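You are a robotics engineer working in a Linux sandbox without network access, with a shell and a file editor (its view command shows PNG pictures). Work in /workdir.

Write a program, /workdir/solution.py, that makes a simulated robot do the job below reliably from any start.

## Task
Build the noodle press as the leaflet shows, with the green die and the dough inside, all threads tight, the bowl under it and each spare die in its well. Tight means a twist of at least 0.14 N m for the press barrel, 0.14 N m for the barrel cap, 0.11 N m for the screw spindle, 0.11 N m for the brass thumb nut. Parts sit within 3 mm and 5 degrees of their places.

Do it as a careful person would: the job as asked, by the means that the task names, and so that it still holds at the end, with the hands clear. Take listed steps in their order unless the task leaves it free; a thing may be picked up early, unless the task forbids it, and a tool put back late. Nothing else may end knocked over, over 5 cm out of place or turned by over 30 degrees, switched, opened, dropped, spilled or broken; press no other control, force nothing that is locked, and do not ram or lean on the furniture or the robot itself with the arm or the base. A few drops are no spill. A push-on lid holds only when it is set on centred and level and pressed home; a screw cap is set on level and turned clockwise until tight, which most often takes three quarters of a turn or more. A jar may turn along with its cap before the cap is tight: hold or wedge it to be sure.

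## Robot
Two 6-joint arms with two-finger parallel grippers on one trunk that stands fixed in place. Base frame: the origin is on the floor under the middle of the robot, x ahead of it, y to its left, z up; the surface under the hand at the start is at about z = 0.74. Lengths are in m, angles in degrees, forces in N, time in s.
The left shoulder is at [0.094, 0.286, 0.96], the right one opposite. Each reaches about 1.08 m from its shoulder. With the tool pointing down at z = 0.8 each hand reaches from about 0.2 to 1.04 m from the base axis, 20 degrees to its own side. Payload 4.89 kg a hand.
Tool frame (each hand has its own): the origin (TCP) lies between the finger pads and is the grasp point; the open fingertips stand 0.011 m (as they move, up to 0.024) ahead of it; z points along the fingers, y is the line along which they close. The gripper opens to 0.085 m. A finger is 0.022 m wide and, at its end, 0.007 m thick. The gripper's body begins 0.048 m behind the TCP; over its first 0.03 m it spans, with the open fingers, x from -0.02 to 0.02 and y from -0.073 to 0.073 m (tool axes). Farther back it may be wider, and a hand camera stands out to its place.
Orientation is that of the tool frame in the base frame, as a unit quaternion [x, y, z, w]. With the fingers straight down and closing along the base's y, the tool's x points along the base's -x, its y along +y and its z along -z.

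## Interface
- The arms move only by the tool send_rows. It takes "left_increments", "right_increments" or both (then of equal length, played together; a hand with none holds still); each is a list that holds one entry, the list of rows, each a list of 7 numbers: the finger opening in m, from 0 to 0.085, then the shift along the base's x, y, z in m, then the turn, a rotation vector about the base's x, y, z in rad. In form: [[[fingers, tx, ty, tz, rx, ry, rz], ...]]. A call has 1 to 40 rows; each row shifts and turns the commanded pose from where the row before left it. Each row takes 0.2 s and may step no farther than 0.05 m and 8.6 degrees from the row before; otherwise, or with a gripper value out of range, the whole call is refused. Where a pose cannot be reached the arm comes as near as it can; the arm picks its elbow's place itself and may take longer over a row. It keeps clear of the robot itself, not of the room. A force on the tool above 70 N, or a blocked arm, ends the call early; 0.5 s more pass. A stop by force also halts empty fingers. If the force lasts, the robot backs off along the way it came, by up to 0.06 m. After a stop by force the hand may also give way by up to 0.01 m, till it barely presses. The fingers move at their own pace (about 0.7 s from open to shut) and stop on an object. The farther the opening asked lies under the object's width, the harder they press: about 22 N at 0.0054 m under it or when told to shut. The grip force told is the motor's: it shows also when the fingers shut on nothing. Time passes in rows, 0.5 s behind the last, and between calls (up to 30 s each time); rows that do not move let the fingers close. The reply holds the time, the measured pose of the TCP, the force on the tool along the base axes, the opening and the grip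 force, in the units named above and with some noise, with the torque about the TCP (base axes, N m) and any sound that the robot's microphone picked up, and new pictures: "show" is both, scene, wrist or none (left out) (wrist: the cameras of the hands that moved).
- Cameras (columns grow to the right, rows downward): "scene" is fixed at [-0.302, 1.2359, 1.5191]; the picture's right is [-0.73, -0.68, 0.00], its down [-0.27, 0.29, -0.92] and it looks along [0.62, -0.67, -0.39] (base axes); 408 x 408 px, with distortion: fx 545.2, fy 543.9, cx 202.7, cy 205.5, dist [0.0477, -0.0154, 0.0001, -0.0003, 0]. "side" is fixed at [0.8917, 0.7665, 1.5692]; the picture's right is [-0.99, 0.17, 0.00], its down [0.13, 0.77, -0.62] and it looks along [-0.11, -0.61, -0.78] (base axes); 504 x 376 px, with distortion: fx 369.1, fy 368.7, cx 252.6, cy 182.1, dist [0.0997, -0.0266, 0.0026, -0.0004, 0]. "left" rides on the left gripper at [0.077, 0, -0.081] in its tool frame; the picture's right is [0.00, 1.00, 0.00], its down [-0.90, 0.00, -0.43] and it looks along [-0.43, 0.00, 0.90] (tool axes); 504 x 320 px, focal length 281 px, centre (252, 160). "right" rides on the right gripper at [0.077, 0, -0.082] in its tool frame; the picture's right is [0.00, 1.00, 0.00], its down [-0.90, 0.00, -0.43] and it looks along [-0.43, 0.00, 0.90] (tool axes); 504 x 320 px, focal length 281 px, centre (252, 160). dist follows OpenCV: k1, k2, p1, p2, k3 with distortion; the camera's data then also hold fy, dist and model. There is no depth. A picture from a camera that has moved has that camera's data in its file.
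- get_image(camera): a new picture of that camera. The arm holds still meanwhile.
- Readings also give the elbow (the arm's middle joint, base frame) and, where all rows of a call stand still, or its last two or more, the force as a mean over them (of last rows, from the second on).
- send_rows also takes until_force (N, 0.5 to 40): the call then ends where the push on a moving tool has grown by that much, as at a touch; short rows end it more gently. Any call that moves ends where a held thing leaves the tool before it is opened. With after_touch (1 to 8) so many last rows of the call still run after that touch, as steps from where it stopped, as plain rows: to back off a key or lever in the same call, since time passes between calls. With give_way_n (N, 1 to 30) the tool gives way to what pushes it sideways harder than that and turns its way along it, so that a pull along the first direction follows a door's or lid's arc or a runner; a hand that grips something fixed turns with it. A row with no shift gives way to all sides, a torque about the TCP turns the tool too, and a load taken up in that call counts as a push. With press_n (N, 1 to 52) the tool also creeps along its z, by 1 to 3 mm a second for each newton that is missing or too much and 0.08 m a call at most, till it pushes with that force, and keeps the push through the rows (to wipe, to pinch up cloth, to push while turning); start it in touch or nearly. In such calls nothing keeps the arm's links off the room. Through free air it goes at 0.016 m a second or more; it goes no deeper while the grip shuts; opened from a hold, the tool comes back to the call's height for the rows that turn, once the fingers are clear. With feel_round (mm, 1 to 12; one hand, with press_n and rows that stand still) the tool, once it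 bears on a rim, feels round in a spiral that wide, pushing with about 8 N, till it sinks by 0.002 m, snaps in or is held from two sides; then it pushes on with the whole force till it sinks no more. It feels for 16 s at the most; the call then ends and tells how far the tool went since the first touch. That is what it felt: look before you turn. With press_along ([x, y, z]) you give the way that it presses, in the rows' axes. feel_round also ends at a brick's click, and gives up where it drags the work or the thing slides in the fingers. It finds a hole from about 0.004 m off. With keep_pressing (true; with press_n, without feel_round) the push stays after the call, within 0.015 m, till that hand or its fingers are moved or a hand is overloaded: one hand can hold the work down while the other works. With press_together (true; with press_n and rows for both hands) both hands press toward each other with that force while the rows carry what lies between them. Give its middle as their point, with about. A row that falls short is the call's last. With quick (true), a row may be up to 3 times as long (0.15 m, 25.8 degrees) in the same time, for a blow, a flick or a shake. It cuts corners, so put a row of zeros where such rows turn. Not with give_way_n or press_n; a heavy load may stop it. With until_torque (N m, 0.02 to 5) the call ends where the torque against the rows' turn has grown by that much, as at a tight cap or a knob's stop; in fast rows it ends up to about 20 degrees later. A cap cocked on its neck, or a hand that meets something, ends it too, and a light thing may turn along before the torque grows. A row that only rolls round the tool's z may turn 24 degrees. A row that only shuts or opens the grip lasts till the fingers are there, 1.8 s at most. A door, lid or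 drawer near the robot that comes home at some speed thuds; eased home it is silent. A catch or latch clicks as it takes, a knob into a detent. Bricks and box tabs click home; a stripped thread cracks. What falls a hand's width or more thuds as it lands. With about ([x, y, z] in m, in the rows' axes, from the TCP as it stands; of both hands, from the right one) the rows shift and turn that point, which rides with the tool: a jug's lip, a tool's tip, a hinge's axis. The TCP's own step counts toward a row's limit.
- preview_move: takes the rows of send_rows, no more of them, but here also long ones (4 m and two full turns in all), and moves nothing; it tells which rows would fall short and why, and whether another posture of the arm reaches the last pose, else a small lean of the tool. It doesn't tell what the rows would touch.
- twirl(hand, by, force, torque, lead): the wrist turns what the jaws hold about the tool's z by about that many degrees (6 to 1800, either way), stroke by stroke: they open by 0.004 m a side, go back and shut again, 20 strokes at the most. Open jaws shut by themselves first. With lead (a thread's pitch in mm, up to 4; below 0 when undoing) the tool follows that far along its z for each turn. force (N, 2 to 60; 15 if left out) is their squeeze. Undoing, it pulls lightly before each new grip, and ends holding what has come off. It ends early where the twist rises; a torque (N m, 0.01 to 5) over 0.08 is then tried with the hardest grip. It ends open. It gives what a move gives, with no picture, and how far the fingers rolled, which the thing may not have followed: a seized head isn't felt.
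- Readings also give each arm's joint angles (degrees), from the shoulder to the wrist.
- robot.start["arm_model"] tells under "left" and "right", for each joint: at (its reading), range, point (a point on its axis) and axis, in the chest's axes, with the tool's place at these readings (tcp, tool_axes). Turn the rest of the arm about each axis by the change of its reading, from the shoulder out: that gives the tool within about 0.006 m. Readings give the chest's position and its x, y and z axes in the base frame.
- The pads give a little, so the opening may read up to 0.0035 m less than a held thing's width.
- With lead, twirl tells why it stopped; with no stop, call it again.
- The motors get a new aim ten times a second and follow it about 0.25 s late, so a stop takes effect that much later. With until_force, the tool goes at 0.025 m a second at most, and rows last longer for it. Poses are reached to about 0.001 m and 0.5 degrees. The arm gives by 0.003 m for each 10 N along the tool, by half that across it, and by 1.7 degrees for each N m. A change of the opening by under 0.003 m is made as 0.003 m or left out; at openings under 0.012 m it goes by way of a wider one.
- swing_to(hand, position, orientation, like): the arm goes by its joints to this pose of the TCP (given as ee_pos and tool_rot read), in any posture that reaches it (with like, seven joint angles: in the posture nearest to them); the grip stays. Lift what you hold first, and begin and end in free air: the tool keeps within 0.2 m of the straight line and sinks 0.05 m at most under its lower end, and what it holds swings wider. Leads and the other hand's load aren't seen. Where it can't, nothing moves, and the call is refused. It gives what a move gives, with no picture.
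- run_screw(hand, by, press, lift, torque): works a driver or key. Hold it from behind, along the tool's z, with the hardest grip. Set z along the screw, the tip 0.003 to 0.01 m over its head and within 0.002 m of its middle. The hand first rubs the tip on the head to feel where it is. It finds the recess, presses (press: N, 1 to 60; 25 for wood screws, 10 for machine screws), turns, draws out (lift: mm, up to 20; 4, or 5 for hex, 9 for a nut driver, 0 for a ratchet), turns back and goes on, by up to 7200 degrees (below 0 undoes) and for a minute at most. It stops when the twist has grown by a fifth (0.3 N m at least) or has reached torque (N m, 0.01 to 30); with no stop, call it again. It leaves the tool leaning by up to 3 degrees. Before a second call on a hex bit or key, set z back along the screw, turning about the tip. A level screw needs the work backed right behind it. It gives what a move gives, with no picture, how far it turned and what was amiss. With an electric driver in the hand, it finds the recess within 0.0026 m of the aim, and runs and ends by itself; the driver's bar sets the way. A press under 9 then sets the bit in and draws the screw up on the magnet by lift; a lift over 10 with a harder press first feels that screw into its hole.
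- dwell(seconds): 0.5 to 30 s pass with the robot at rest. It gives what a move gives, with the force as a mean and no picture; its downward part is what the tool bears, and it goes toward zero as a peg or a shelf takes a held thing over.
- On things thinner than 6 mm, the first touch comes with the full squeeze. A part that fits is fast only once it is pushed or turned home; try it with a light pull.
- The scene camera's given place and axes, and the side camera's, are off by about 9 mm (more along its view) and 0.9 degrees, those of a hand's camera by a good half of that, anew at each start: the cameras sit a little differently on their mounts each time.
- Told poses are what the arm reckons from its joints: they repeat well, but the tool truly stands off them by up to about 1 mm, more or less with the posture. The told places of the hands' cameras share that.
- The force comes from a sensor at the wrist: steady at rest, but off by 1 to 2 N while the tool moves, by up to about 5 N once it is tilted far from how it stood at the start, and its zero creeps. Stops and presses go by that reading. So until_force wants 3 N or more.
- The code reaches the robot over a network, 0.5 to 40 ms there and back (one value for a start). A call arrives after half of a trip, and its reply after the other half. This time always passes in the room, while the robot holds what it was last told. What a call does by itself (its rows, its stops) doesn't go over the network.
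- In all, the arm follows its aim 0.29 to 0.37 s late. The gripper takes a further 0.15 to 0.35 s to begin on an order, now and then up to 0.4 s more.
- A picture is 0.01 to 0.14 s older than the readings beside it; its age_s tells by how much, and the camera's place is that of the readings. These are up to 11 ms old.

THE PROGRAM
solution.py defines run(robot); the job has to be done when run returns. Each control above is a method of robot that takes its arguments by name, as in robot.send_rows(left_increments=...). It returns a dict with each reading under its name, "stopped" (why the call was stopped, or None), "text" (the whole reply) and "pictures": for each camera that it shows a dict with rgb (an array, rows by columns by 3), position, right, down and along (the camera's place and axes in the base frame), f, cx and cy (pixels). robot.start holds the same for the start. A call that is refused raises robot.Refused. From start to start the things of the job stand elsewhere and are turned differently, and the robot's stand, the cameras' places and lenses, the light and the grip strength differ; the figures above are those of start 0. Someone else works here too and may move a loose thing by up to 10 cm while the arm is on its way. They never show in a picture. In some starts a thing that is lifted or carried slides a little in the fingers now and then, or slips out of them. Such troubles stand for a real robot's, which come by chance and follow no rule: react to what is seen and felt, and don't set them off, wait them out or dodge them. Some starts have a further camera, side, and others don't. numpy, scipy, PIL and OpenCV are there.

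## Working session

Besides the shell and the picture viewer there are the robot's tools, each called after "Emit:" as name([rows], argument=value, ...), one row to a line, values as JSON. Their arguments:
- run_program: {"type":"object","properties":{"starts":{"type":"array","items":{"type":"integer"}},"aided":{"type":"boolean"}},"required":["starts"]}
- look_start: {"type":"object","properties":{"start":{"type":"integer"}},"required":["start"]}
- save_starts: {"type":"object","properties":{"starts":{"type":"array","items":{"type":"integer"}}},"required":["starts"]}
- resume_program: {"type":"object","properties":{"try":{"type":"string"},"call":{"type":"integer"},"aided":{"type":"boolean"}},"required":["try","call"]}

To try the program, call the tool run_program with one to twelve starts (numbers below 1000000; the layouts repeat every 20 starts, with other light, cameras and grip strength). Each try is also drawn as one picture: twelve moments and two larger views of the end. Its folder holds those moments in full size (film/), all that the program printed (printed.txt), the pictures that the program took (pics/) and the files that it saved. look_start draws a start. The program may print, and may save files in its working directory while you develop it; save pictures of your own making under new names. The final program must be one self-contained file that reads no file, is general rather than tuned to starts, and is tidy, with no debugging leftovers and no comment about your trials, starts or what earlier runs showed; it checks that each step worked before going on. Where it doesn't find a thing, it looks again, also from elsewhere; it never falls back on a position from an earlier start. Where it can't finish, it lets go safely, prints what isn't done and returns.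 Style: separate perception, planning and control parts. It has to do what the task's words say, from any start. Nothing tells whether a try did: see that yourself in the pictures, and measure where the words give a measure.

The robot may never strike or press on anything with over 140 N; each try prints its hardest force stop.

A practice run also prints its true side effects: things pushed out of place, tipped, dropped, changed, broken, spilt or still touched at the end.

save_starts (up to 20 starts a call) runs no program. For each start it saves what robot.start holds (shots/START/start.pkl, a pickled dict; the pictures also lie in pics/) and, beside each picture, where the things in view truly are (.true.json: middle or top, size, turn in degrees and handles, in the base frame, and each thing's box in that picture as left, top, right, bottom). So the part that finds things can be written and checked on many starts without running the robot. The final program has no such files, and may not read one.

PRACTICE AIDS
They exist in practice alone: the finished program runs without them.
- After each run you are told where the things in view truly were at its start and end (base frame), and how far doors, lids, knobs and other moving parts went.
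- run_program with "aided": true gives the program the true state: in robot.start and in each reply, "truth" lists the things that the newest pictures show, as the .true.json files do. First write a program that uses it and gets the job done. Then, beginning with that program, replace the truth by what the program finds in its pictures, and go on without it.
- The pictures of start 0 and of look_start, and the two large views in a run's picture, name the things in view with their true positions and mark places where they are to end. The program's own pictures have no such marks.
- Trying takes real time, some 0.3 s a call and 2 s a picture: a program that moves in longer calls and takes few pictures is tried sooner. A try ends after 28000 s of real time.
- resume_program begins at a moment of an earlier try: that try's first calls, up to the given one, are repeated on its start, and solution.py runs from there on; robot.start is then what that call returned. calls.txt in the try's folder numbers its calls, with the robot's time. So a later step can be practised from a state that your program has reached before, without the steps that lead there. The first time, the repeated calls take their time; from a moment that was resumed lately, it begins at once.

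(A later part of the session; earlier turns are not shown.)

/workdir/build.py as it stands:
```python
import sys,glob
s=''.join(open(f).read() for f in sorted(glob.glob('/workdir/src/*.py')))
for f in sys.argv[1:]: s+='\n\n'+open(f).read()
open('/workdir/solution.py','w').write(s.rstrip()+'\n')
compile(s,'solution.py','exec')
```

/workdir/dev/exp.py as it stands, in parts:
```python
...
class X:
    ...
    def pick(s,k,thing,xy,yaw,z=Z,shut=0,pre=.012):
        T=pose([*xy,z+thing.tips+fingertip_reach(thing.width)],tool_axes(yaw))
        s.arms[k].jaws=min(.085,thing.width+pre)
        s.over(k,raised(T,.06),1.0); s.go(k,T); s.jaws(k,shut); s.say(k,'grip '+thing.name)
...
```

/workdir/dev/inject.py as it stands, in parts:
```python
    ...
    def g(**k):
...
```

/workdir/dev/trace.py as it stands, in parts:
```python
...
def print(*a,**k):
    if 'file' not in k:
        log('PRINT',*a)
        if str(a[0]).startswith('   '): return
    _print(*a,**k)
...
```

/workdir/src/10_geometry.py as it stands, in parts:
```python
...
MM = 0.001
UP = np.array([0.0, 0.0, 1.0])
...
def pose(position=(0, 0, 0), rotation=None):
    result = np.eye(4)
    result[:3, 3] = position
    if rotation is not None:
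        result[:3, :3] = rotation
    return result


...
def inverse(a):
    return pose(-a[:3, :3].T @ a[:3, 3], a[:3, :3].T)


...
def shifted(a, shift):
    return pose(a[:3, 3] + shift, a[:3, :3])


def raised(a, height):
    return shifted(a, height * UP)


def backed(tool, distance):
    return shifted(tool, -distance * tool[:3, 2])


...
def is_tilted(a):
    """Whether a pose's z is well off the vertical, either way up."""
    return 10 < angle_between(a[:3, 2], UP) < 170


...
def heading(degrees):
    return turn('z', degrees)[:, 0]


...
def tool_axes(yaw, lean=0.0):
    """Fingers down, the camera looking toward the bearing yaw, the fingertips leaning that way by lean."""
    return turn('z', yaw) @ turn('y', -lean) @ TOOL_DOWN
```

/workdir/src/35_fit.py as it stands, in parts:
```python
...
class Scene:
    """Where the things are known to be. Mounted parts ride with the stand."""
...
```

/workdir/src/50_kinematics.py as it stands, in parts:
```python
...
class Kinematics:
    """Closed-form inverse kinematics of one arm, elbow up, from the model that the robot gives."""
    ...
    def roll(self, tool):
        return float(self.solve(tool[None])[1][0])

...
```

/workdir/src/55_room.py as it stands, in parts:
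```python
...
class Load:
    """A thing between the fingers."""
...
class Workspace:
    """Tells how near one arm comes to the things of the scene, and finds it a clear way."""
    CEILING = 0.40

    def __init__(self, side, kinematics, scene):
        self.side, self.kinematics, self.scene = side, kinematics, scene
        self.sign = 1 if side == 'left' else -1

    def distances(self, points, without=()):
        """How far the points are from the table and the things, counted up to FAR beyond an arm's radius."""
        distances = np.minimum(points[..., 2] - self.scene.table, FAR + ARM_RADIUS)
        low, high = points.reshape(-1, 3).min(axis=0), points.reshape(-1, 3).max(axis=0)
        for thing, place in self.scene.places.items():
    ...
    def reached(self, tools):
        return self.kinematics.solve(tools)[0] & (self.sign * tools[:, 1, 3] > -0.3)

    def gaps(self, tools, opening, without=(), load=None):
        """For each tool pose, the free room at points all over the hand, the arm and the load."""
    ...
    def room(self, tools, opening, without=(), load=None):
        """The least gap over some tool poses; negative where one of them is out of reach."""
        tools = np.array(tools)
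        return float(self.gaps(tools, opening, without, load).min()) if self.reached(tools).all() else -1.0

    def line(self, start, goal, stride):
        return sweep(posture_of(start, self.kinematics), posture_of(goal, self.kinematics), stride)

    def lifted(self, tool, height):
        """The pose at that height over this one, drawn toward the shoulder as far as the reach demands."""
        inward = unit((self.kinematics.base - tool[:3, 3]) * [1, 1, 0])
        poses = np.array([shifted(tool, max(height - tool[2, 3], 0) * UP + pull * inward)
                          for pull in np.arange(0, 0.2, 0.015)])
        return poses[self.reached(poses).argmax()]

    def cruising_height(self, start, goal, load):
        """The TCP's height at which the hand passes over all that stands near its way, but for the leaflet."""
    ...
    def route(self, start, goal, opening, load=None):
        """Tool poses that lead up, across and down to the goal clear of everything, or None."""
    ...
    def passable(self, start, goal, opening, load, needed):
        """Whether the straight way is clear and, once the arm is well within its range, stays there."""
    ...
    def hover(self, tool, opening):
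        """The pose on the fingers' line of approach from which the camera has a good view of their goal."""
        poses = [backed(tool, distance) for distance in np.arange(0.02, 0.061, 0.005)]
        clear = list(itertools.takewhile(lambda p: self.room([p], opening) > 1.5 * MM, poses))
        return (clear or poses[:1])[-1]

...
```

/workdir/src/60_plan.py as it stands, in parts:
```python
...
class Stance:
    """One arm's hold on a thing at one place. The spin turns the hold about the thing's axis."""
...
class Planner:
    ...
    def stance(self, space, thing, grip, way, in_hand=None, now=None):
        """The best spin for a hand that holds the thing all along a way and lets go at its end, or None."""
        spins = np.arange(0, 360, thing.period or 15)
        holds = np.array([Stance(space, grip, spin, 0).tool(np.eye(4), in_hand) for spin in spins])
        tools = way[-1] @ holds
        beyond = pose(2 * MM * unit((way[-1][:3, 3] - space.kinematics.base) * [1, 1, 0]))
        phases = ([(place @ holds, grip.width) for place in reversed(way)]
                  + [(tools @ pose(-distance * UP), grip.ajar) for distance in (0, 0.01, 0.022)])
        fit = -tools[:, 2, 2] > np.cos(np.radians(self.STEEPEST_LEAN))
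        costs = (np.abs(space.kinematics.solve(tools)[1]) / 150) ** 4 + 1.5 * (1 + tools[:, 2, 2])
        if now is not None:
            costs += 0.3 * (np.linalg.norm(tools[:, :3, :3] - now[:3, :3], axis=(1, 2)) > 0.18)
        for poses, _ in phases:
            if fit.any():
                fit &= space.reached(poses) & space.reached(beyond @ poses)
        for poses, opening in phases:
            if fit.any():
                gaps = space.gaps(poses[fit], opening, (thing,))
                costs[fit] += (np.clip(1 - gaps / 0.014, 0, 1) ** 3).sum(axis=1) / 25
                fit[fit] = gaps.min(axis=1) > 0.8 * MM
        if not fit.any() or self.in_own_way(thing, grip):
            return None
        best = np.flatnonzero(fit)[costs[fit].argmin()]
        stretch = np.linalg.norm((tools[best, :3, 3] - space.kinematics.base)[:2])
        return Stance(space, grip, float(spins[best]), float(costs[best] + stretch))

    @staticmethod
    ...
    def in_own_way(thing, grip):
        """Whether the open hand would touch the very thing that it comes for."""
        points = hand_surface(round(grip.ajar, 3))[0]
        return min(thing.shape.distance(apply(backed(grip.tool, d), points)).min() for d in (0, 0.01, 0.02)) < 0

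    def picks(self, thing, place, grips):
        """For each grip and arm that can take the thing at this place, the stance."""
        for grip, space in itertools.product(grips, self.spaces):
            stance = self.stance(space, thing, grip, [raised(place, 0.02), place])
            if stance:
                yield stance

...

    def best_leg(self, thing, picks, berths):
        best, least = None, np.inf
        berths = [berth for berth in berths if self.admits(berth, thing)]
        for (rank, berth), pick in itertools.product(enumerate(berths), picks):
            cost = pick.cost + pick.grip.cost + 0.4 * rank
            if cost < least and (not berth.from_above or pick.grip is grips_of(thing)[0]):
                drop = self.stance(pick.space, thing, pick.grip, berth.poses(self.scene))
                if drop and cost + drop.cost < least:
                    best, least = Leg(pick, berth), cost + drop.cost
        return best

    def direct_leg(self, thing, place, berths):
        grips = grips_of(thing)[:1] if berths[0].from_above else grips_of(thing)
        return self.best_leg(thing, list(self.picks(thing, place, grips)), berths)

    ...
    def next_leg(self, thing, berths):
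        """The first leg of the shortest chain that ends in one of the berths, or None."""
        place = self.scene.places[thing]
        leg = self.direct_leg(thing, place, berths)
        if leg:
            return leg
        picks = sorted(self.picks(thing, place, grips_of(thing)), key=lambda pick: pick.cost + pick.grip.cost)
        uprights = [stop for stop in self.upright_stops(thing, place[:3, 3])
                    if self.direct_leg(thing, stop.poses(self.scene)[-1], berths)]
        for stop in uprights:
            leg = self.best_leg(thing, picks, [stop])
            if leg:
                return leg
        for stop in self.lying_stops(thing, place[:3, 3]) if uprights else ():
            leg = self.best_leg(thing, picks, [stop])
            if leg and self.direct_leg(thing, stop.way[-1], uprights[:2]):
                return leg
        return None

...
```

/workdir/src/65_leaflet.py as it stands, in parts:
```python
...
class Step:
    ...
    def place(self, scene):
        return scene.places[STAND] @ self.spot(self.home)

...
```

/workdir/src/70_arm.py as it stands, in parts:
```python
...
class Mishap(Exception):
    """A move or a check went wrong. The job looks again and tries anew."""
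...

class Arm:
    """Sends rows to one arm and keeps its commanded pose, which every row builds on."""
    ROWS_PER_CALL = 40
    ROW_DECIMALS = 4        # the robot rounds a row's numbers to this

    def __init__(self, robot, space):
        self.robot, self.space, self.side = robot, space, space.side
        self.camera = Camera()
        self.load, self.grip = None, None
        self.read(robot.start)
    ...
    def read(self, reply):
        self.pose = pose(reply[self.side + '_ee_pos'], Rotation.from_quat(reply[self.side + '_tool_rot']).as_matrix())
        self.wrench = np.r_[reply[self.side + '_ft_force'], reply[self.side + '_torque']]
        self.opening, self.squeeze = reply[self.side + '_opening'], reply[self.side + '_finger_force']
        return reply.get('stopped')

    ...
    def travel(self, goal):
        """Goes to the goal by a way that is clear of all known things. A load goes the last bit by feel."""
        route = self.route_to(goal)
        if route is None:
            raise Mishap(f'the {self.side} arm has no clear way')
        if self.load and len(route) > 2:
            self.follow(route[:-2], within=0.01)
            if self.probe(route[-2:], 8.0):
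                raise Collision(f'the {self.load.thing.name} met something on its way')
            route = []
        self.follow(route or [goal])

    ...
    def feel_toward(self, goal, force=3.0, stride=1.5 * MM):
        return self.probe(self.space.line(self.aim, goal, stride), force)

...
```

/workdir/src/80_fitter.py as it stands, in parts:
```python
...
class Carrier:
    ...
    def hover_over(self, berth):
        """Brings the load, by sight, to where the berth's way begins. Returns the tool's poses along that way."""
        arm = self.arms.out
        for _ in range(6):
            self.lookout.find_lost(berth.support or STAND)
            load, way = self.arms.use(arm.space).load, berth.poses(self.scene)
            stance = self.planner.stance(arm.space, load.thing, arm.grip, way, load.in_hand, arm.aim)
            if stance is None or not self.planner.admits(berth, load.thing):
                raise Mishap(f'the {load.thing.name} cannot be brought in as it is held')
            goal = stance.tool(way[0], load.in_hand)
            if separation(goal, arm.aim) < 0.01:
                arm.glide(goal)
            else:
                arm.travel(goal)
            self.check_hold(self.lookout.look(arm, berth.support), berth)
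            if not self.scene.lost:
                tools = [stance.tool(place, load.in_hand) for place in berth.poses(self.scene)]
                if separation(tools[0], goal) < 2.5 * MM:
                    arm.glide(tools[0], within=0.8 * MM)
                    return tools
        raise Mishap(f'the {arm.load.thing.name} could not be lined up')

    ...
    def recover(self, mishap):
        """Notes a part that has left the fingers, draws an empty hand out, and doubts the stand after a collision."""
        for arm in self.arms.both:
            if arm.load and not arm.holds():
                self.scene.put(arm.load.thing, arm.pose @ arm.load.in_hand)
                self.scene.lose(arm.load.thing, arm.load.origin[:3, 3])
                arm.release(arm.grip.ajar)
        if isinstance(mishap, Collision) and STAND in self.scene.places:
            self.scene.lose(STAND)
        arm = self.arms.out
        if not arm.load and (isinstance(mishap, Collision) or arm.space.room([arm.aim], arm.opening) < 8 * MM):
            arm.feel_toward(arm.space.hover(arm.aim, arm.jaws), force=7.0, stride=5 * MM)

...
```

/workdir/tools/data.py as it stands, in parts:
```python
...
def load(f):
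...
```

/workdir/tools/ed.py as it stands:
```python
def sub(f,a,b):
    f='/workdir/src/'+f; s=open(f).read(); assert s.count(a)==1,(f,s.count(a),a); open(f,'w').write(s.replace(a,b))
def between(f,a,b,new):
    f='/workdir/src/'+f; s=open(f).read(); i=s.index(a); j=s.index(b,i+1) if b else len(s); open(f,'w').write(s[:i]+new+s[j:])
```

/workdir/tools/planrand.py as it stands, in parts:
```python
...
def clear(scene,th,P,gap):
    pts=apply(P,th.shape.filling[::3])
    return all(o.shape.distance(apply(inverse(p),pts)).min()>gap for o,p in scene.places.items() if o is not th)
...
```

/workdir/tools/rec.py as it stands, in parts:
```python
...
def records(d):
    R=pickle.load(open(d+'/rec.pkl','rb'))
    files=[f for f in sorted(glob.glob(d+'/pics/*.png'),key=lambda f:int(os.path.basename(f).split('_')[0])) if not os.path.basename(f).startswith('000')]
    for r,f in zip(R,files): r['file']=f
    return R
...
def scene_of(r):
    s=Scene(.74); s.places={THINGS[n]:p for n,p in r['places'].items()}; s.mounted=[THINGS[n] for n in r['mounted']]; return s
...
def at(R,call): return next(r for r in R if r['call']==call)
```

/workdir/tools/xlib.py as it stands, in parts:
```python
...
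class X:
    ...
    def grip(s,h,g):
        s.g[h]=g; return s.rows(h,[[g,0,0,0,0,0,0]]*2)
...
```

```bash
cd /workdir && cp -r src /tmp/src_036 && cat > /tmp/e.py <<'EOF'
exec(open('/workdir/tools/ed.py').read())
between('src/55_room.py','    def route(self','    def passable(', '''    def route(self, start, goal, opening, load=None):
        """Tool poses that lead up, across and down to the goal clear of everything, or None."""
        lowest = min(start[2, 3], goal[2, 3])
        cruise = max(self.cruising_height(start, goal, load), lowest)
        heights = [cruise, *np.arange(cruise + 0.03, self.scene.table + self.CEILING, 0.03),
                   *np.arange(cruise - 0.02, lowest - 0.02, -0.02)]
        for devious, margin in itertools.product((False, True), (0.022, 0.012, 0.004)):
            exits = [self.exits(tool, devious, opening, load, margin) for tool in (start, goal)]
            for height in heights:
                up = self.ascent(start, *exits[0], height, opening, load)
                down = up and self.ascent(goal, *exits[1], height, opening, load)
                if down and self.passable(up[-1], down[-1], opening, load, margin):
                    corners = up + down[::-1]
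                    return [tool for a, b in zip(corners, corners[1:]) if not np.allclose(a, b)
                            for tool in self.line(a, b, 0.03 if load else 0.045)]
        return None

    def exits(self, tool, devious, opening, load, margin):
        """The poses from which to rise, and the room to keep. A devious way first goes back or aside."""
        needed = min(float(self.gaps(tool[None], opening, load=load).min()) - 2 * MM, margin)
        asides = [shifted(tool, 0.03 * heading(way) + 0.01 * UP) for way in range(0, 360, 45)]
        poses = [tool, backed(tool, 0.04), backed(tool, 0.09), *asides] if devious else [tool]
        return [away for away in poses if self.passable(tool, away, opening, load, needed)], needed

    def ascent(self, tool, exits, needed, height, opening, load):
        """The corners of a clear way from the tool, by one of its exits, up to a height; or None."""
        ways = ([tool, away, self.lifted(away, height)] for away in exits)
        return next((way for way in ways if self.passable(*way[1:], opening, load, needed)), None)

''')
EOF
cat tools/ed.py; python3 /tmp/e.py; sed -n 112,160p src/55_room.py
cat > /tmp/noway.py <<'EOF'
exec(open('/workdir/tools/rec.py').read())
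import time
MODEL=pickle.load(open('/workdir/shots/10/start.pkl','rb'))['arm_model']
KIN={k:Kinematics(MODEL[k],np.array([0,0,.96])) for k in('left','right')}
R=records('runs/036_start189'); r=at(R,237); r2=next(x for x in R if x['call']>243); sc=scene_of(r2); sp=Workspace('left',KIN['left'],sc)
tool=pose(np.array([764.7,134.2,69.7+740])*1e-3,r['tool'][:3,:3])
goal=r2['tool']
print(sp.room([tool],.0562),sp.room([goal],.0562))
t=time.time(); rt=sp.route(tool,goal,.0562); print(time.time()-t, rt and [np.round(p[:3,3]*1e3) for p in rt])
t=time.time(); rt=sp.route(tool,pose([0.35,.55,1.04],tool_axes(0)),.0562); print(time.time()-t, rt and len(rt))
EOF
python3 /tmp/noway.py
```

```text
def sub(f,a,b):
    f='/workdir/src/'+f; s=open(f).read(); assert s.count(a)==1,(f,s.count(a),a); open(f,'w').write(s.replace(a,b))
def between(f,a,b,new):
    f='/workdir/src/'+f; s=open(f).read(); i=s.index(a); j=s.index(b,i+1) if b else len(s); open(f,'w').write(s[:i]+new+s[j:])
        tops = [apply(place, thing.shape.corners)[:, 2].max() for thing, place in self.scene.places.items()
                if thing is not LEAFLET and not (load and thing is load.thing)
                and np.linalg.norm(way - thing.middle(place)[:2], axis=1).min() < thing.shape.radius + 0.15]
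        hanging = [0.025] + [-(load.surface() @ tool[2, :3]).min() for tool in (start, goal) if load]
        return max([self.scene.table + 0.04, *tops]) + 0.025 + max(hanging)

    def route(self, start, goal, opening, load=None):
        """Tool poses that lead up, across and down to the goal clear of everything, or None."""
        lowest = min(start[2, 3], goal[2, 3])
        cruise = max(self.cruising_height(start, goal, load), lowest)
        heights = [cruise, *np.arange(cruise + 0.03, self.scene.table + self.CEILING, 0.03),
                   *np.arange(cruise - 0.02, lowest - 0.02, -0.02)]
        for backs, margin, height in itertools.product(([0.0], [0.0, 0.04, 0.09]), (0.022, 0.012, 0.004), heights):
            up = self.ascent(start, height, backs, opening, load, margin)
            down = up and self.ascent(goal, height, backs, opening, load, margin)
            if down and self.passable(up[-1], down[-1], opening, load, margin):
                corners = up + down[::-1]
                return [tool for a, b in zip(corners, corners[1:]) if not np.allclose(a, b)
                        for tool in self.line(a, b, 0.03 if load else 0.045)]
        return None

    def ascent(self, tool, height, backs, opening, load, margin):
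        """The corners of a clear way up to a height, which first backs off along the fingers if need be; or None."""
        needed = min(float(self.gaps(tool[None], opening, load=load).min()) - 2 * MM, margin)
        for away in (backed(tool, distance) for distance in backs):
            corners = [tool, away, self.lifted(away, height)]
            if all(self.passable(a, b, opening, load, needed) for a, b in zip(corners, corners[1:])):
                return corners
        return None

    def passable(self, start, goal, opening, load, needed):
        """Whether the straight way is clear and, once the arm is well within its range, stays there."""
        if np.allclose(start, goal):
            return True
        tools = np.array([start, *self.line(start, goal, 0.012)])
        reached, rolls = self.reached(tools), self.kinematics.solve(tools)[1]
        return ((reached[:-1] <= reached[1:]).all() and np.abs(np.diff(rolls)).max() < 40
                and self.gaps(tools[1:], opening, load=load).min() >= needed)

    def hover(self, tool, opening):
        """The pose on the fingers' line of approach from which the camera has a good view of their goal."""
        poses = [backed(tool, distance) for distance in np.arange(0.02, 0.061, 0.005)]
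        clear = list(itertools.takewhile(lambda p: self.room([p], opening) > 1.5 * MM, poses))
        return (clear or poses[:1])[-1]

    def vantages(self, point, distance, slant, yaw):
        """Tool poses from which the camera looks down at a point, beginning at that distance, slant and yaw."""
        for farther, more in itertools.product((1, 1.4, 1.9), (0, 12, 25, -12, 38)):
            for turned in (0, 45, -45, 90, -90, 135, -135):
0.006000000052154064 0.033064174745338695
1.6404776573181152 None
1.770451545715332 NoneTraceback (most recent call last):
  File "/tmp/e.py", line 2, in <module>
    between('src/55_room.py','    def route(self','    def passable(', '''    def route(self, start, goal, opening, load=None):
    ~~~~~~~^^^^^^^^^^^^^^^^^^^^^^^^^^^^^^^^^^^^^^^^^^^^^^^^^^^^^^^^^^^^^^^^^^^^^^^^^^^^^^^^^^^^^^^^^^^^^^^^^^^^^^^^^^^^^^^^^^^^
            """Tool poses that lead up, across and down to the goal clear of everything, or None."""
            ^^^^^^^^^^^^^^^^^^^^^^^^^^^^^^^^^^^^^^^^^^^^^^^^^^^^^^^^^^^^^^^^^^^^^^^^^^^^^^^^^^^^^^^^
    ...<26 lines>...
    
    
    ''')
    ^^^^
  File "<string>", line 4, in between
FileNotFoundError: [Errno 2] No such file or directory: '/workdir/src/src/55_room.py'
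```

```bash
cd /workdir && sed -i "s#between('src/55_room.py'#between('55_room.py'#" /tmp/e.py && python3 /tmp/e.py && python3 /tmp/noway.py; cat tools/lib.py; cat tools/planrand.py
```

```text
0.006000000052154064 0.033064174745338695
1.5687448978424072 None
1.6302015781402588 None
import glob,pickle,sys,time,json
for _f in sorted(glob.glob('/workdir/src/*.py')): exec(compile(open(_f).read(),_f,'exec'))
np.set_printoptions(precision=3,suppress=True,linewidth=200)
# usage: planrand.py seed count mode(moved|odd) : random displacements / postures, planning only
import sys; A=sys.argv[1:]; sys.argv=['x']
exec(open('/workdir/tools/plan.py').read())
rng=np.random.default_rng(int(A[0]))
def clear(scene,th,P,gap):
    pts=apply(P,th.shape.filling[::3])
    return all(o.shape.distance(apply(inverse(p),pts)).min()>gap for o,p in scene.places.items() if o is not th)
for n in range(int(A[1])):
    i=int(rng.integers(20)); scene,T=layout(i); scene.top=np.zeros(MAP_SIZE[::-1],np.uint8)
    x0=scene.places[SAUCER][0,3] if SAUCER in scene.places else .82
    paint(scene.top,(np.array([[x0-.42,-.62],[x0-.42,.62],[1.1,.62],[1.1,-.62]])-MAP_CORNER)/MAP_CELL)
    P=Planner(scene,[Workspace(s,KIN[s],scene) for s in KIN]); k=int(rng.integers(len(STEPS))); step=STEPS[k]; th=step.thing
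    if any(s.thing not in scene.places for s in STEPS): continue
    b=P.nearer_stand()
    if b: scene.put(STAND,b.way[-1])
    for s in STEPS[:k]: scene.places[s.thing]=s.place(scene); scene.mounted.append(s.thing)
    old=scene.places[th]
    for _ in range(200):
        if A[2]=='moved':
            new=shifted(turned_about(old,th.middle(old),turn('z',rng.uniform(-30,30))),rng.uniform(.04,.1)*heading(rng.uniform(0,360))); post='same'; gap=.008
        else:
            post=rng.choice(th.postures[(th is SPINDLE):]); f=rng.uniform(0,.7); c=(1-f)*th.middle(old)+f*step.place(scene)[:3,3]+rng.normal(0,.02,3)
            new=shifted(resting_pose(th,post,rng.uniform(0,360)),[*c[:2],.74]); gap=.002
        if clear(scene,th,new,gap): break
    scene.places[th]=new; t0=time.time(); r=chain(P,scene,th,step.berths)
    reach=min(np.linalg.norm((th.middle(new)-a.base)[:2]) for a in KIN.values())
    print(i,th.name,post,np.round(th.middle(new)[:2],3),f'reach {reach:.2f}',r,f'{time.time()-t0:.0f}s',flush=True)
```

```bash
cd /workdir && cat >> /tmp/noway.py <<'EOF'
print(tool[:3,2], KIN['left'].roll(tool), sp.reached(tool[None]))
print({t.name:np.round((p[:3,3]-tool[:3,3])*1e3) for t,p in sc.places.items()})
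for way in range(0,360,45):
  for up in (0.0,0.01,0.03):
    a=shifted(tool,.03*heading(way)+up*UP); L=np.array([tool,*sp.line(tool,a,.012)])
    print(way,up,sp.reached(L).astype(int),np.round(sp.gaps(L,.0562).min(axis=1)*1e3))
EOF
python3 /tmp/noway.py
```

```text
0.006000000052154064 0.033064174745338695
1.607508659362793 None
1.5127019882202148 None
[-0.684 -0.389 -0.618] 22.41457706854444 [ True]
{'stand': array([  22., -257.,  -70.]), 'leaflet': array([ 145., -407.,  -70.]), 'bowl': array([  23., -222.,  -50.]), 'wheel': array([-139., -592.,  -69.]), 'saucer': array([  6., 166., -69.]), 'barrel': array([-24., -15., -70.]), 'cap': array([-212.,   51.,  -70.]), 'orange die': array([  20., -355.,  -54.]), 'blue die': array([  80., -356.,  -54.]), 'dough': array([-122.,  -97.,  -70.]), 'spindle': array([-151., -221.,  -64.]), 'piston': array([-212.,  170.,  -70.]), 'thumb nut': array([-115., -206.,  -70.]), 'spindle holder': array([-128., -375.,  -70.]), 'white die': array([ -40., -354.,  -54.]), 'green die': array([  23., -222.,   27.])}
0 0.0 [1 0 0 0 0 0] [ 6.  7.  7.  8. 12. 14.]
0 0.01 [1 0 0 0 0 0] [ 6.  7.  7.  8. 12. 14.]
0 0.03 [1 0 0 0 0 0 0] [ 6.  7.  7.  7.  9. 12. 14.]
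45 0.0 [1 0 0 0 0 0] [ 6.  6.  8. 11. 16. 19.]
45 0.01 [1 0 0 0 0 0] [ 6.  6.  8. 11. 16. 19.]
45 0.03 [1 0 0 0 0 0 0] [ 6.  6.  7.  9. 13. 16. 19.]
90 0.0 [1 1 1 1 1 1] [ 6.  3. -1. -1. -1. -1.]
90 0.01 [1 1 1 1 1 1] [ 6.  3. -1. -1. -1. -1.]
90 0.03 [1 1 1 1 1 1 1] [ 6.  4.  0. -1. -1.  1.  3.]
135 0.0 [1 1 1 1 1 1] [ 6.  2. -2. -2. -2. -2.]
135 0.01 [1 1 1 1 1 1] [ 6.  2. -2. -2. -2. -2.]
135 0.03 [1 1 1 1 1 1 1] [ 6.  3. -1. -2. -2. -2. -2.]
180 0.0 [1 1 1 1 1 1] [ 6.  4. -1. -2. -2. -2.]
180 0.01 [1 1 1 1 1 1] [ 6.  4. -1. -2. -2. -2.]
180 0.03 [1 1 1 1 1 1 1] [ 6.  4.  1. -2. -2. -2. -2.]
225 0.0 [1 1 1 1 1 1] [ 6.  6.  5.  2.  1. -1.]
225 0.01 [1 1 1 1 1 1] [ 6.  6.  5.  2.  1. -1.]
225 0.03 [1 1 1 1 1 1 1] [ 6.  6.  5.  4.  2.  0. -1.]
270 0.0 [1 0 0 0 0 0] [ 6.  5. -2. -2. -2. -2.]
270 0.01 [1 0 0 0 0 0] [ 6.  5. -2. -2. -2. -2.]
270 0.03 [1 0 0 0 0 0 0] [ 6.  5. -1. -2. -2. -2. -2.]
315 0.0 [1 0 0 0 0 0] [ 6.  5. -2. -2. -2. -2.]
315 0.01 [1 0 0 0 0 0] [ 6.  5. -2. -2. -2. -2.]
315 0.03 [1 0 0 0 0 0 0] [ 6.  6.  1. -2. -2. -2. -1.]
```

```bash
cd /workdir && cp /tmp/src_036/55_room.py /tmp/55_old.py && cat tools/plan.py
```

```text
exec(open('/workdir/tools/layouts.py').read())
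def chain(P,scene,thing,berths):
    out=[]
    for _ in range(6):
        leg=P.next_leg(thing,berths); who=thing
        if leg is None:
            c=P.clearing(thing,berths)
            leg=c and c[1] and P.next_leg(*c)
            if not leg: out.append('NOWAY'); return out
            who=c[0]; out.append(f'CLEAR {who.name}')
        t=leg.pick.tool(scene.places[who]); out.append(f'{leg.pick.space.side[0]}{angle_between(t[:3,2],-UP):.0f}')
        scene.places[who]=leg.berth.poses(scene)[-1]
        if leg.berth in berths: return out
    return out+['LONG']
if __name__=='__main__':
  for i in map(int,sys.argv[1:]):
    scene,T=layout(i); scene.top=np.zeros(MAP_SIZE[::-1],np.uint8); paint(scene.top,(np.array([[.3,-.6],[.3,.6],[1.1,.6],[1.1,-.6]])-MAP_CORNER)/MAP_CELL)
    P=Planner(scene,[Workspace(s,KIN[s],scene) for s in KIN]); res=[]; t0=time.time()
    for step in STEPS:
        if step.thing not in scene.places: res.append('?'); continue
        b=P.nearer_stand()
        if b: res.append(f'DRAG{(b.way[-1]-scene.places[STAND])[:2,3]*1e3}'); scene.put(STAND,b.way[-1])
        r=chain(P,scene,step.thing,step.berths)
        if step.thing is BOWL:
            r.append(f"y{(inverse(step.place(scene))@scene.places[BOWL])[1,3]*1e3:.0f}"); p=P.bowl_push(P.spaces); r.append('push' if p else 'NOPUSH')
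        res.append(step.thing.name[:3]+':'+','.join(r)); scene.places[step.thing]=step.place(scene); scene.mounted.append(step.thing)
    print(i,' '.join(res),f'{time.time()-t0:.0f}s',flush=True)
```

```bash
cd /workdir && python3 - <<'EOF'
s=open('tools/plan.py').read()
s=s.replace("""        scene.places[who]=leg.berth.poses(scene)[-1]
""","""        sp=leg.pick.space; g=leg.pick.grip; park=pose([.35,.55*sp.sign,1.04],tool_axes(0)); way=leg.berth.poses(scene)
        if sp.route(park,sp.hover(t,g.ajar),g.ajar) is None: out.append('NOROUTE-IN')
        ld=Load(who,inverse(g.tool),scene.places[who],None); st=P.stance(sp,who,g,way)
        if sp.route(raised(t,.02),st.tool(way[0]),g.width,ld) is None: out.append('NOROUTE-CARRY')
        scene.places[who]=way[-1]
        if sp.route(sp.hover(st.tool(way[-1]),g.ajar),park,g.ajar) is None: out.append('NOROUTE-OUT')
""")
open('tools/plan.py','w').write(s)
EOF
(python3 tools/plan.py 0 1 2 3 4 5 6 7 8 9 > /tmp/p1.txt 2>&1 &) ; python3 tools/plan.py 10 11 12 13 14 15 16 17 18 19 > /tmp/p2.txt 2>&1; sleep 20; cat /tmp/p1.txt /tmp/p2.txt | cut -c1-250
```

```text
0 ora:r0 blu:r0 whi:r0 bow:l9,y-25,push gre:r0,l0 bar:l45,l0 dou:l0 pis:l0 cap:l0 spi:r40,l0 whe:l0 thu:l0 27s
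1 ora:r0 blu:r0 whi:l0 bow:l9,y-25,push gre:l0 bar:l45,l0 dou:l0 pis:l0 cap:l0 spi:r54,r0 whe:r0 thu:r0 21s
2 DRAG[-8.66  5.  ] ora:r0 blu:r0 whi:r0 bow:l9,y-25,push gre:r0,l0 bar:l45,l0 dou:l28,l0 pis:l0 cap:l0 spi:r54,l0 whe:r0,l0 thu:r0,l0 51s
3 ora:r0 blu:r0 whi:r0 bow:l9,y-25,push gre:r0 bar:l55,l0 dou:l0 pis:l0 cap:r0 spi:r22,r0 whe:r0 thu:r0 24s
4 ora:r0 blu:r0 whi:r0 bow:l9,y-25,push gre:r0 bar:l45,l0 dou:r0 pis:l0 cap:r0 spi:r54,r0 whe:r0 thu:r0 25s
5 ora:r0 blu:r0 whi:r0 bow:l9,y-25,push gre:r0 bar:l55,l0 dou:l15,l0 pis:l0 cap:l0 spi:r40,l0 whe:l0 thu:r0,l0 40s
6 ora:r0 blu:r0 whi:r0 bow:l9,y-25,push gre:l15,l0 bar:l45,l0 dou:l0 pis:l0 cap:l0 spi:r40,r0 whe:r0 thu:r0 37s
7 ora:r0 blu:r0 whi:r0 bow:l9,y-25,push gre:r0 bar:l7,l32,l0 dou:l28,l0 pis:l0 cap:l0 spi:r40,r0 whe:r0 thu:r0 44s
10 ora:r0 blu:r0 whi:r0 bow:l9,y-25,push gre:r0 bar:l55,l0 dou:l0 pis:l0 cap:l0 spi:r40,r0 whe:r0 thu:l0 26s
11 ora:r0 blu:r0 whi:r0 bow:l9,y-25,push gre:r0 bar:l55,l0 dou:l0 pis:r0 cap:l0 spi:r40,r0 whe:r0 thu:r0 24s
12 ora:r0 blu:r0 whi:r0 bow:r9,y-25,push gre:r0 bar:l32,l0 dou:l0 pis:l0 cap:l0 spi:r17,r0 whe:r0 thu:l0 26s
13 ora:r0 blu:r0 whi:r0 bow:l9,y-25,push gre:r0 bar:l32,l0 dou:l0 pis:l0 cap:r0 spi:r54,r0 whe:r0 thu:r0 23s
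14 ora:r0 blu:r0 whi:r0 bow:l9,y-25,push gre:r0 bar:l55,l0 dou:l0 pis:l28,l0 cap:l0 spi:r54,r0 whe:r0 thu:r0 35s
15 ora:r0 blu:r0 whi:l0 bow:r18,y-35,push gre:r0 bar:l32,l0 dou:l0 pis:l0 cap:l0 spi:r22,r0 whe:r0 thu:r0 22s
16 ora:r0 blu:r0 whi:r0 bow:l9,y-25,push gre:r0 bar:l55,l0 dou:l0 pis:l0 cap:r0 spi:r40,r0 whe:r0 thu:r0 24s
17 ora:r0 blu:r0 whi:r0 bow:l9,y-25,push gre:r0 bar:l17,l45,l0 dou:l15,l0 pis:l0 cap:l0 spi:r40,l0 whe:r0,l0 thu:l0 51s
18 ora:r0 blu:r0 whi:r0 bow:r9,y-25,push gre:r0 bar:l45,l0 dou:l0 pis:l15,l0 cap:r0 spi:r40,r0 whe:r0 thu:r0 38s
19 ora:r0 blu:r0 whi:r0 bow:r9,y-25,push gre:r0 bar:l45,l0 dou:l0 pis:l0 cap:l0 spi:r30,r0 whe:r0 thu:r0 24s
```

```bash
cd /workdir && cp src/55_room.py /tmp/55_sidestep.py && cp /tmp/55_old.py src/55_room.py && (timeout 560 python3 tools/planrand.py 101 200 moved > /tmp/p1.txt 2>&1 &) ; timeout 560 python3 tools/planrand.py 102 200 odd > /tmp/p2.txt 2>&1; wc -l /tmp/p1.txt /tmp/p2.txt; grep -h "NO\|LONG\|Error" /tmp/p1.txt /tmp/p2.txt | cut -c1-200
```

```text
  197 /tmp/p1.txt
   68 /tmp/p2.txt
  265 total
11 spindle lying [ 0.588 -0.159] reach 0.59 ['NOWAY'] 4s
15 spindle lying [ 0.695 -0.094] reach 0.71 ['NOWAY'] 2s
17 dough lying [0.913 0.095] reach 0.91 ['NOWAY'] 7s
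18 thumb nut lying [ 0.627 -0.094] reach 0.65 ['r0', 'NOROUTE-IN', 'r48', 'r0'] 38s
15 spindle lying [ 0.684 -0.058] reach 0.72 ['NOWAY'] 2s
```

```bash
cd /workdir && cat > /tmp/e.py <<'EOF'
exec(open('/workdir/tools/ed.py').read())
sub('55_room.py','''    def vantages(self''','''    def is_accessible(self, tool, opening):
        """Whether the empty hand has a way between this pose and the free air above it."""
        hover = self.hover(tool, opening)
        return self.route(hover, self.lifted(hover, hover[2, 3] + 0.15), opening) is not None

    def vantages(self''')
sub('60_plan.py','''    def best_leg(self, thing, picks, berths):''','''    def best_leg(self, thing, place, picks, berths):''')
sub('60_plan.py','''                if drop and cost + drop.cost < least:
''','''                if drop and cost + drop.cost < least and pick.space.is_accessible(pick.tool(place), pick.grip.ajar):
''')
sub('60_plan.py','''self.best_leg(thing, list(self.picks(thing, place, grips)), berths)''','''self.best_leg(thing, place, list(self.picks(thing, place, grips)), berths)''')
s=open('/workdir/src/60_plan.py').read(); s=s.replace('self.best_leg(thing, picks, [stop])','self.best_leg(thing, place, picks, [stop])'); open('/workdir/src/60_plan.py','w').write(s)
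sub('70_arm.py','''class Arm:
''','''class Cornered(Mishap):
    """An arm found no clear way."""


class Arm:
''')
sub('70_arm.py',"raise Mishap(f'the {self.side} arm has no clear way')","raise Cornered(f'the {self.side} arm has no clear way')")
sub('80_fitter.py','''        arm = self.arms.out
        if not arm.load and (isinstance(mishap, Collision) or arm.space.room([arm.aim], arm.opening) < 8 * MM):
            arm.feel_toward(arm.space.hover(arm.aim, arm.jaws), force=7.0, stride=5 * MM)
''','''        arm = self.arms.out
        room = arm.space.room([arm.aim], arm.opening, load=arm.load)
        if not arm.load and (isinstance(mishap, Collision) or room < 8 * MM):
            arm.feel_toward(arm.space.hover(arm.aim, arm.jaws), force=7.0, stride=5 * MM)
        if isinstance(mishap, Cornered) and room < 0.025:
            arm.feel_toward(raised(arm.aim, 0.02), force=5.0, stride=4 * MM)
''')
sub('80_fitter.py','''"""Notes a part that has left the fingers, draws an empty hand out, and doubts the stand after a collision."""''','''"""Notes a part that has left the fingers, doubts the stand after a collision, and gets the hand clear."""''')
EOF
python3 /tmp/e.py; (timeout 560 python3 tools/plan.py 0 1 2 3 4 5 6 7 8 9 14 17 > /tmp/p1.txt 2>&1 &) ; timeout 560 python3 tools/planrand.py 102 200 odd > /tmp/p3.txt 2>&1; wc -l /tmp/p3.txt; grep -h "NO\|LONG\|Error" /tmp/p3.txt | cut -c1-200; grep "18 thumb" /tmp/p3.txt; cut -c1-200 /tmp/p1.txt
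```

```text
69 /tmp/p3.txt
11 spindle lying [ 0.588 -0.159] reach 0.59 ['NOWAY'] 2s
15 spindle lying [ 0.695 -0.094] reach 0.71 ['NOWAY'] 2s
17 dough lying [0.913 0.095] reach 0.91 ['NOWAY'] 7s
15 spindle lying [ 0.684 -0.058] reach 0.72 ['NOWAY'] 2s
18 thumb nut lying [ 0.64  -0.108] reach 0.66 ['r48', 'r0'] 14s
18 thumb nut upright [ 0.616 -0.066] reach 0.66 ['r0'] 1s
18 thumb nut lying [ 0.627 -0.094] reach 0.65 ['l0', 'r48', 'r0'] 34s
0 ora:r0 blu:r0 whi:r0 bow:l9,y-25,push gre:r0,l0 bar:l45,l0 dou:l0 pis:l0 cap:l0 spi:r40,l0 whe:l0 thu:l0 20s
1 ora:r0 blu:r0 whi:l0 bow:l9,y-25,push gre:l0 bar:l45,l0 dou:l0 pis:l0 cap:l0 spi:r54,r0 whe:r0 thu:r0 21s
2 DRAG[-8.66  5.  ] ora:r0 blu:r0 whi:r0 bow:l9,y-25,push gre:r0,l0 bar:l45,l0 dou:l28,l0 pis:l0 cap:l0 spi:r54,l0 whe:r0,l0 thu:r0,l0 61s
3 ora:r0 blu:r0 whi:r0 bow:l9,y-25,push gre:r0 bar:l55,l0 dou:l0 pis:l0 cap:r0 spi:r22,r0 whe:r0 thu:r0 26s
4 ora:r0 blu:r0 whi:r0 bow:l9,y-25,push gre:r0 bar:l45,l0 dou:r0 pis:l0 cap:r0 spi:r54,r0 whe:r0 thu:r0 29s
5 ora:r0 blu:r0 whi:r0 bow:l9,y-25,push gre:r0 bar:l55,l0 dou:l15,l0 pis:l0 cap:l0 spi:r40,l0 whe:l0 thu:r0,l0 41s
6 ora:r0 blu:r0 whi:r0 bow:l9,y-25,push gre:l15,l0 bar:l45,l0 dou:l0 pis:l0 cap:l0 spi:r40,r0 whe:r0 thu:r0 30s
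7 ora:r0 blu:r0 whi:r0 bow:l9,y-25,push gre:r0 bar:l7,l32,l0 dou:l28,l0 pis:l0 cap:l0 spi:r40,r0 whe:r0 thu:r0 48s
8 ora:r0 blu:r0 whi:r0 bow:l9,y-25,push gre:r0 bar:l55,l0 dou:l0 pis:l15,l0 cap:l0 spi:r54,r0 whe:r0 thu:r0,l0 58s
9 ora:r0 blu:r0 whi:r0 bow:l9,y-25,push gre:r0 bar:l45,NOROUTE-OUT,l0 dou:r0 pis:l0,r0 cap:l0 spi:r40,r0 whe:r0 thu:r0 40s
14 ora:r0 blu:r0 whi:r0 bow:l9,y-25,push gre:r0 bar:l55,l0 dou:l0 pis:l28,l0 cap:l0 spi:r54,r0 whe:r0 thu:r0 37s
17 ora:r0 blu:r0 whi:r0 bow:l9,y-25,push gre:r0 bar:l17,l45,l0 dou:l15,l0 pis:l0 cap:l0 spi:r40,l0 whe:r0,l0 thu:l0 59s
```

```bash
cd /workdir && grep -n "class Scene" -B2 -A48 src/*.py | cut -d- -f3- | cut -c1-130
```

```text
# Perception: fitting a thing's edges to pictures
# ----------------------------------------------------------------------------
src/35_fit.py:4:class Scene:
    """Where the things are known to be. Mounted parts ride with the stand."""

    def __init__(self, table):
        self.table = table
        self.top = None
        self.places = {}
        self.mounted = []
        self.lost = {}      # for each thing that has gone astray, the points at which to look first

    def put(self, thing, place):
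        if thing is STAND and self.mounted:
            shift = place @ inverse(self.places[STAND])
            self.places.update({part: shift @ self.places[part] for part in self.mounted})
        self.places[thing] = place
        self.lost.pop(thing, None)

    def lose(self, thing, *likely):
        self.lost[thing] = [*likely, thing.middle(self.places[thing])]
        if thing not in (STAND, LEAFLET):
            del self.places[thing]

    def on_stand(self, at, height):
        return self.places[STAND] @ pose(np.array([*at, height]) * MM)

    def ground_at(self, point):
        """The stand for a point over its board, None for one over the table."""
        x, y, _ = np.abs(apply(inverse(self.places[STAND]), point))
        return STAND if x < STAND.shape.corners[:, 0].max() and y < STAND.shape.corners[:, 1].max() else None

    def group(self, thing):
        """The shapes that move as one with a thing, each with its pose in the thing's frame."""
        riders = self.mounted if thing is STAND else []
        return [(thing.shape, np.eye(4))] + [(part.shape, inverse(self.places[STAND]) @ self.places[part])
                                             for part in riders]

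    def others(self, thing):
        apart = [thing, *self.lost] + (self.mounted if thing is STAND or STAND in self.lost else [])
        return [(other.shape, place) for other, place in self.places.items() if other not in apart]


@dataclass
class Leeway:
    """How far a thing may be from where it is expected: a shift along two axes and a turn about the third."""
    shift: float
    turn: float = 0.0
    axes: np.ndarray = None
    lift: float = 0.1 * MM
    tilt: float = 0.01
```

```bash
cd /workdir && cp /tmp/src_036/60_plan.py src/60_plan.py && cp /tmp/src_036/55_room.py src/55_room.py && cat > /tmp/e.py <<'EOF'
exec(open('/workdir/tools/ed.py').read())
sub('35_fit.py','''    def on_stand(self''','''    def supposing(self, thing, place):
        """The scene as it would stand with a thing at another place."""
        scene = Scene(self.table)
        scene.places = {**self.places, thing: place}
        return scene

    def on_stand(self''')
sub('55_room.py','''    CEILING = 0.40
''','''    CEILING = 0.40
    BACKS = (0.0, 0.04, 0.09)
''')
sub('55_room.py','itertools.product(([0.0], [0.0, 0.04, 0.09]), (0.022','itertools.product((self.BACKS[:1], self.BACKS), (0.022')
sub('55_room.py','''    def vantages(self''','''    def can_leave(self, tool, opening, thing, place):
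        """Whether the open hand gets from this pose, past a thing at that place, up into free air."""
        if not is_tilted(tool):
            return True
        space = Workspace(self.side, self.kinematics, self.scene.supposing(thing, place))
        hover = space.hover(tool, opening)
        return space.ascent(hover, hover[2, 3] + 0.1, self.BACKS, opening, None, 4 * MM) is not None

    def vantages(self''')
sub('60_plan.py','''        if not fit.any() or self.in_own_way(thing, grip):
            return None
        best = np.flatnonzero(fit)[costs[fit].argmin()]
        stretch = np.linalg.norm((tools[best, :3, 3] - space.kinematics.base)[:2])
        return Stance(space, grip, float(spins[best]), float(costs[best] + stretch))
''','''        for best in np.flatnonzero(fit)[costs[fit].argsort()]:
            if not self.in_own_way(thing, grip) and space.can_leave(tools[best], grip.ajar, thing, way[-1]):
                stretch = np.linalg.norm((tools[best, :3, 3] - space.kinematics.base)[:2])
                return Stance(space, grip, float(spins[best]), float(costs[best] + stretch))
        return None
''')
EOF
python3 /tmp/e.py; (timeout 570 python3 tools/plan.py 9 0 1 2 3 4 5 6 7 8 > /tmp/p1.txt 2>&1 &) ; timeout 570 python3 tools/plan.py 10 11 12 13 14 15 16 17 18 19 > /tmp/p2.txt 2>&1; sleep 60;  cat /tmp/p1.txt /tmp/p2.txt | cut -c1-200
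```

```text
9 ora:r0 blu:r0 whi:r0 bow:l9,y-25,push gre:r0 bar:l45,l0 dou:r0 pis:l0,r0 cap:l0 spi:r40,r0 whe:r0 thu:r0 40s
0 ora:r0 blu:r0 whi:r0 bow:l9,y-25,push gre:r0,l0 bar:l45,l0 dou:l0 pis:l0 cap:l0 spi:r40,l0 whe:l0 thu:l0 29s
1 ora:r0 blu:r0 whi:l0 bow:l9,y-25,push gre:l0 bar:l45,l0 dou:l0 pis:l0 cap:l0 spi:r54,r0 whe:r0 thu:r0 25s
2 DRAG[-8.66  5.  ] ora:r0 blu:r0 whi:r0 bow:l9,y-25,push gre:r0,l0 bar:l45,l0 dou:l28,l0 pis:l0 cap:l0 spi:r54,l0 whe:r0,l0 thu:r0,l0 59s
3 ora:r0 blu:r0 whi:r0 bow:l9,y-25,push gre:r0 bar:l55,l0 dou:l0 pis:l0 cap:r0 spi:r22,r0 whe:r0 thu:r0 28s
4 ora:r0 blu:r0 whi:r0 bow:l9,y-25,push gre:r0 bar:l45,l0 dou:r0 pis:l0 cap:r0 spi:r54,r0 whe:r0 thu:r0 30s
5 ora:r0 blu:r0 whi:r0 bow:l9,y-25,push gre:r0 bar:l55,l0 dou:l15,l0 pis:l0 cap:l0 spi:r40,l0 whe:l0 thu:r0,l0 48s
6 ora:r0 blu:r0 whi:r0 bow:l9,y-25,push gre:l15,l0 bar:l45,l0 dou:l0 pis:l0 cap:l0 spi:r40,r0 whe:r0 thu:r0 47s
7 ora:r0 blu:r0 whi:r0 bow:l9,y-25,push gre:r0 bar:l7,l32,l0 dou:l28,l0 pis:l0 cap:l0 spi:r40,r0 whe:r0 thu:r0 49s
10 ora:r0 blu:r0 whi:r0 bow:l9,y-25,push gre:r0 bar:l55,l0 dou:l0 pis:l0 cap:l0 spi:r40,r0 whe:r0 thu:l0 32s
11 ora:r0 blu:r0 whi:r0 bow:l9,y-25,push gre:r0 bar:l55,l0 dou:l0 pis:r0 cap:l0 spi:r40,r0 whe:r0 thu:r0 28s
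12 ora:r0 blu:r0 whi:r0 bow:r9,y-25,push gre:r0 bar:l32,l0 dou:l0 pis:l0 cap:l0 spi:r17,r0 whe:r0 thu:l0 33s
13 ora:r0 blu:r0 whi:r0 bow:l9,y-25,push gre:r0 bar:l32,l0 dou:l0 pis:l0 cap:r0 spi:r54,r0 whe:r0 thu:r0 30s
14 ora:r0 blu:r0 whi:r0 bow:l9,y-25,push gre:r0 bar:l55,l0 dou:l0 pis:l28,l0 cap:l0 spi:r54,r0 whe:r0 thu:r0 41s
15 ora:r0 blu:r0 whi:l0 bow:r18,y-35,push gre:r0 bar:l32,l0 dou:l0 pis:l0 cap:l0 spi:r22,r0 whe:r0 thu:r0 27s
16 ora:r0 blu:r0 whi:r0 bow:l9,y-25,push gre:r0 bar:l55,l0 dou:l0 pis:l0 cap:r0 spi:r40,r0 whe:r0 thu:r0 29s
17 ora:r0 blu:r0 whi:r0 bow:l9,y-25,push gre:r0 bar:l17,l45,l0 dou:l15,l0 pis:l0 cap:l0 spi:r40,l0 whe:r0,l0 thu:l0 61s
18 ora:r0 blu:r0 whi:r0 bow:r9,y-25,push gre:r0 bar:l45,l0 dou:l0 pis:l15,l0 cap:r0 spi:r40,r0 whe:r0 thu:r0 42s
19 ora:r0 blu:r0 whi:r0 bow:r9,y-25,push gre:r0 bar:l45,l0 dou:l0 pis:l0 cap:l0 spi:r30,r0 whe:r0 thu:r0 26s
```

```bash
cd /workdir && python3 build.py && python3 -m pyflakes solution.py 2>&1 | head; awk 'length>120' solution.py | wc -l; tail -15 solution.py; cp -r src /tmp/src_037
```

```text
python3.13: No module named pyflakes
0
        """Leaves both hands empty and clear of the press."""
        for action in (self.fitter.free_hands, self.fitter.lay_down, lambda: self.arms.park(self.arms.out)):
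            with contextlib.suppress(Mishap):
                action()


def run(robot):
    job = Job(robot)
    try:
        job.build()
    except Exception as error:
        print(f'Giving up: {error}')
    job.finish()
    undone = [step.thing.name for step in STEPS if step.thing not in job.scene.mounted]
    print('Not done: ' + ', '.join(undone) if undone else 'The noodle press is built.')
```

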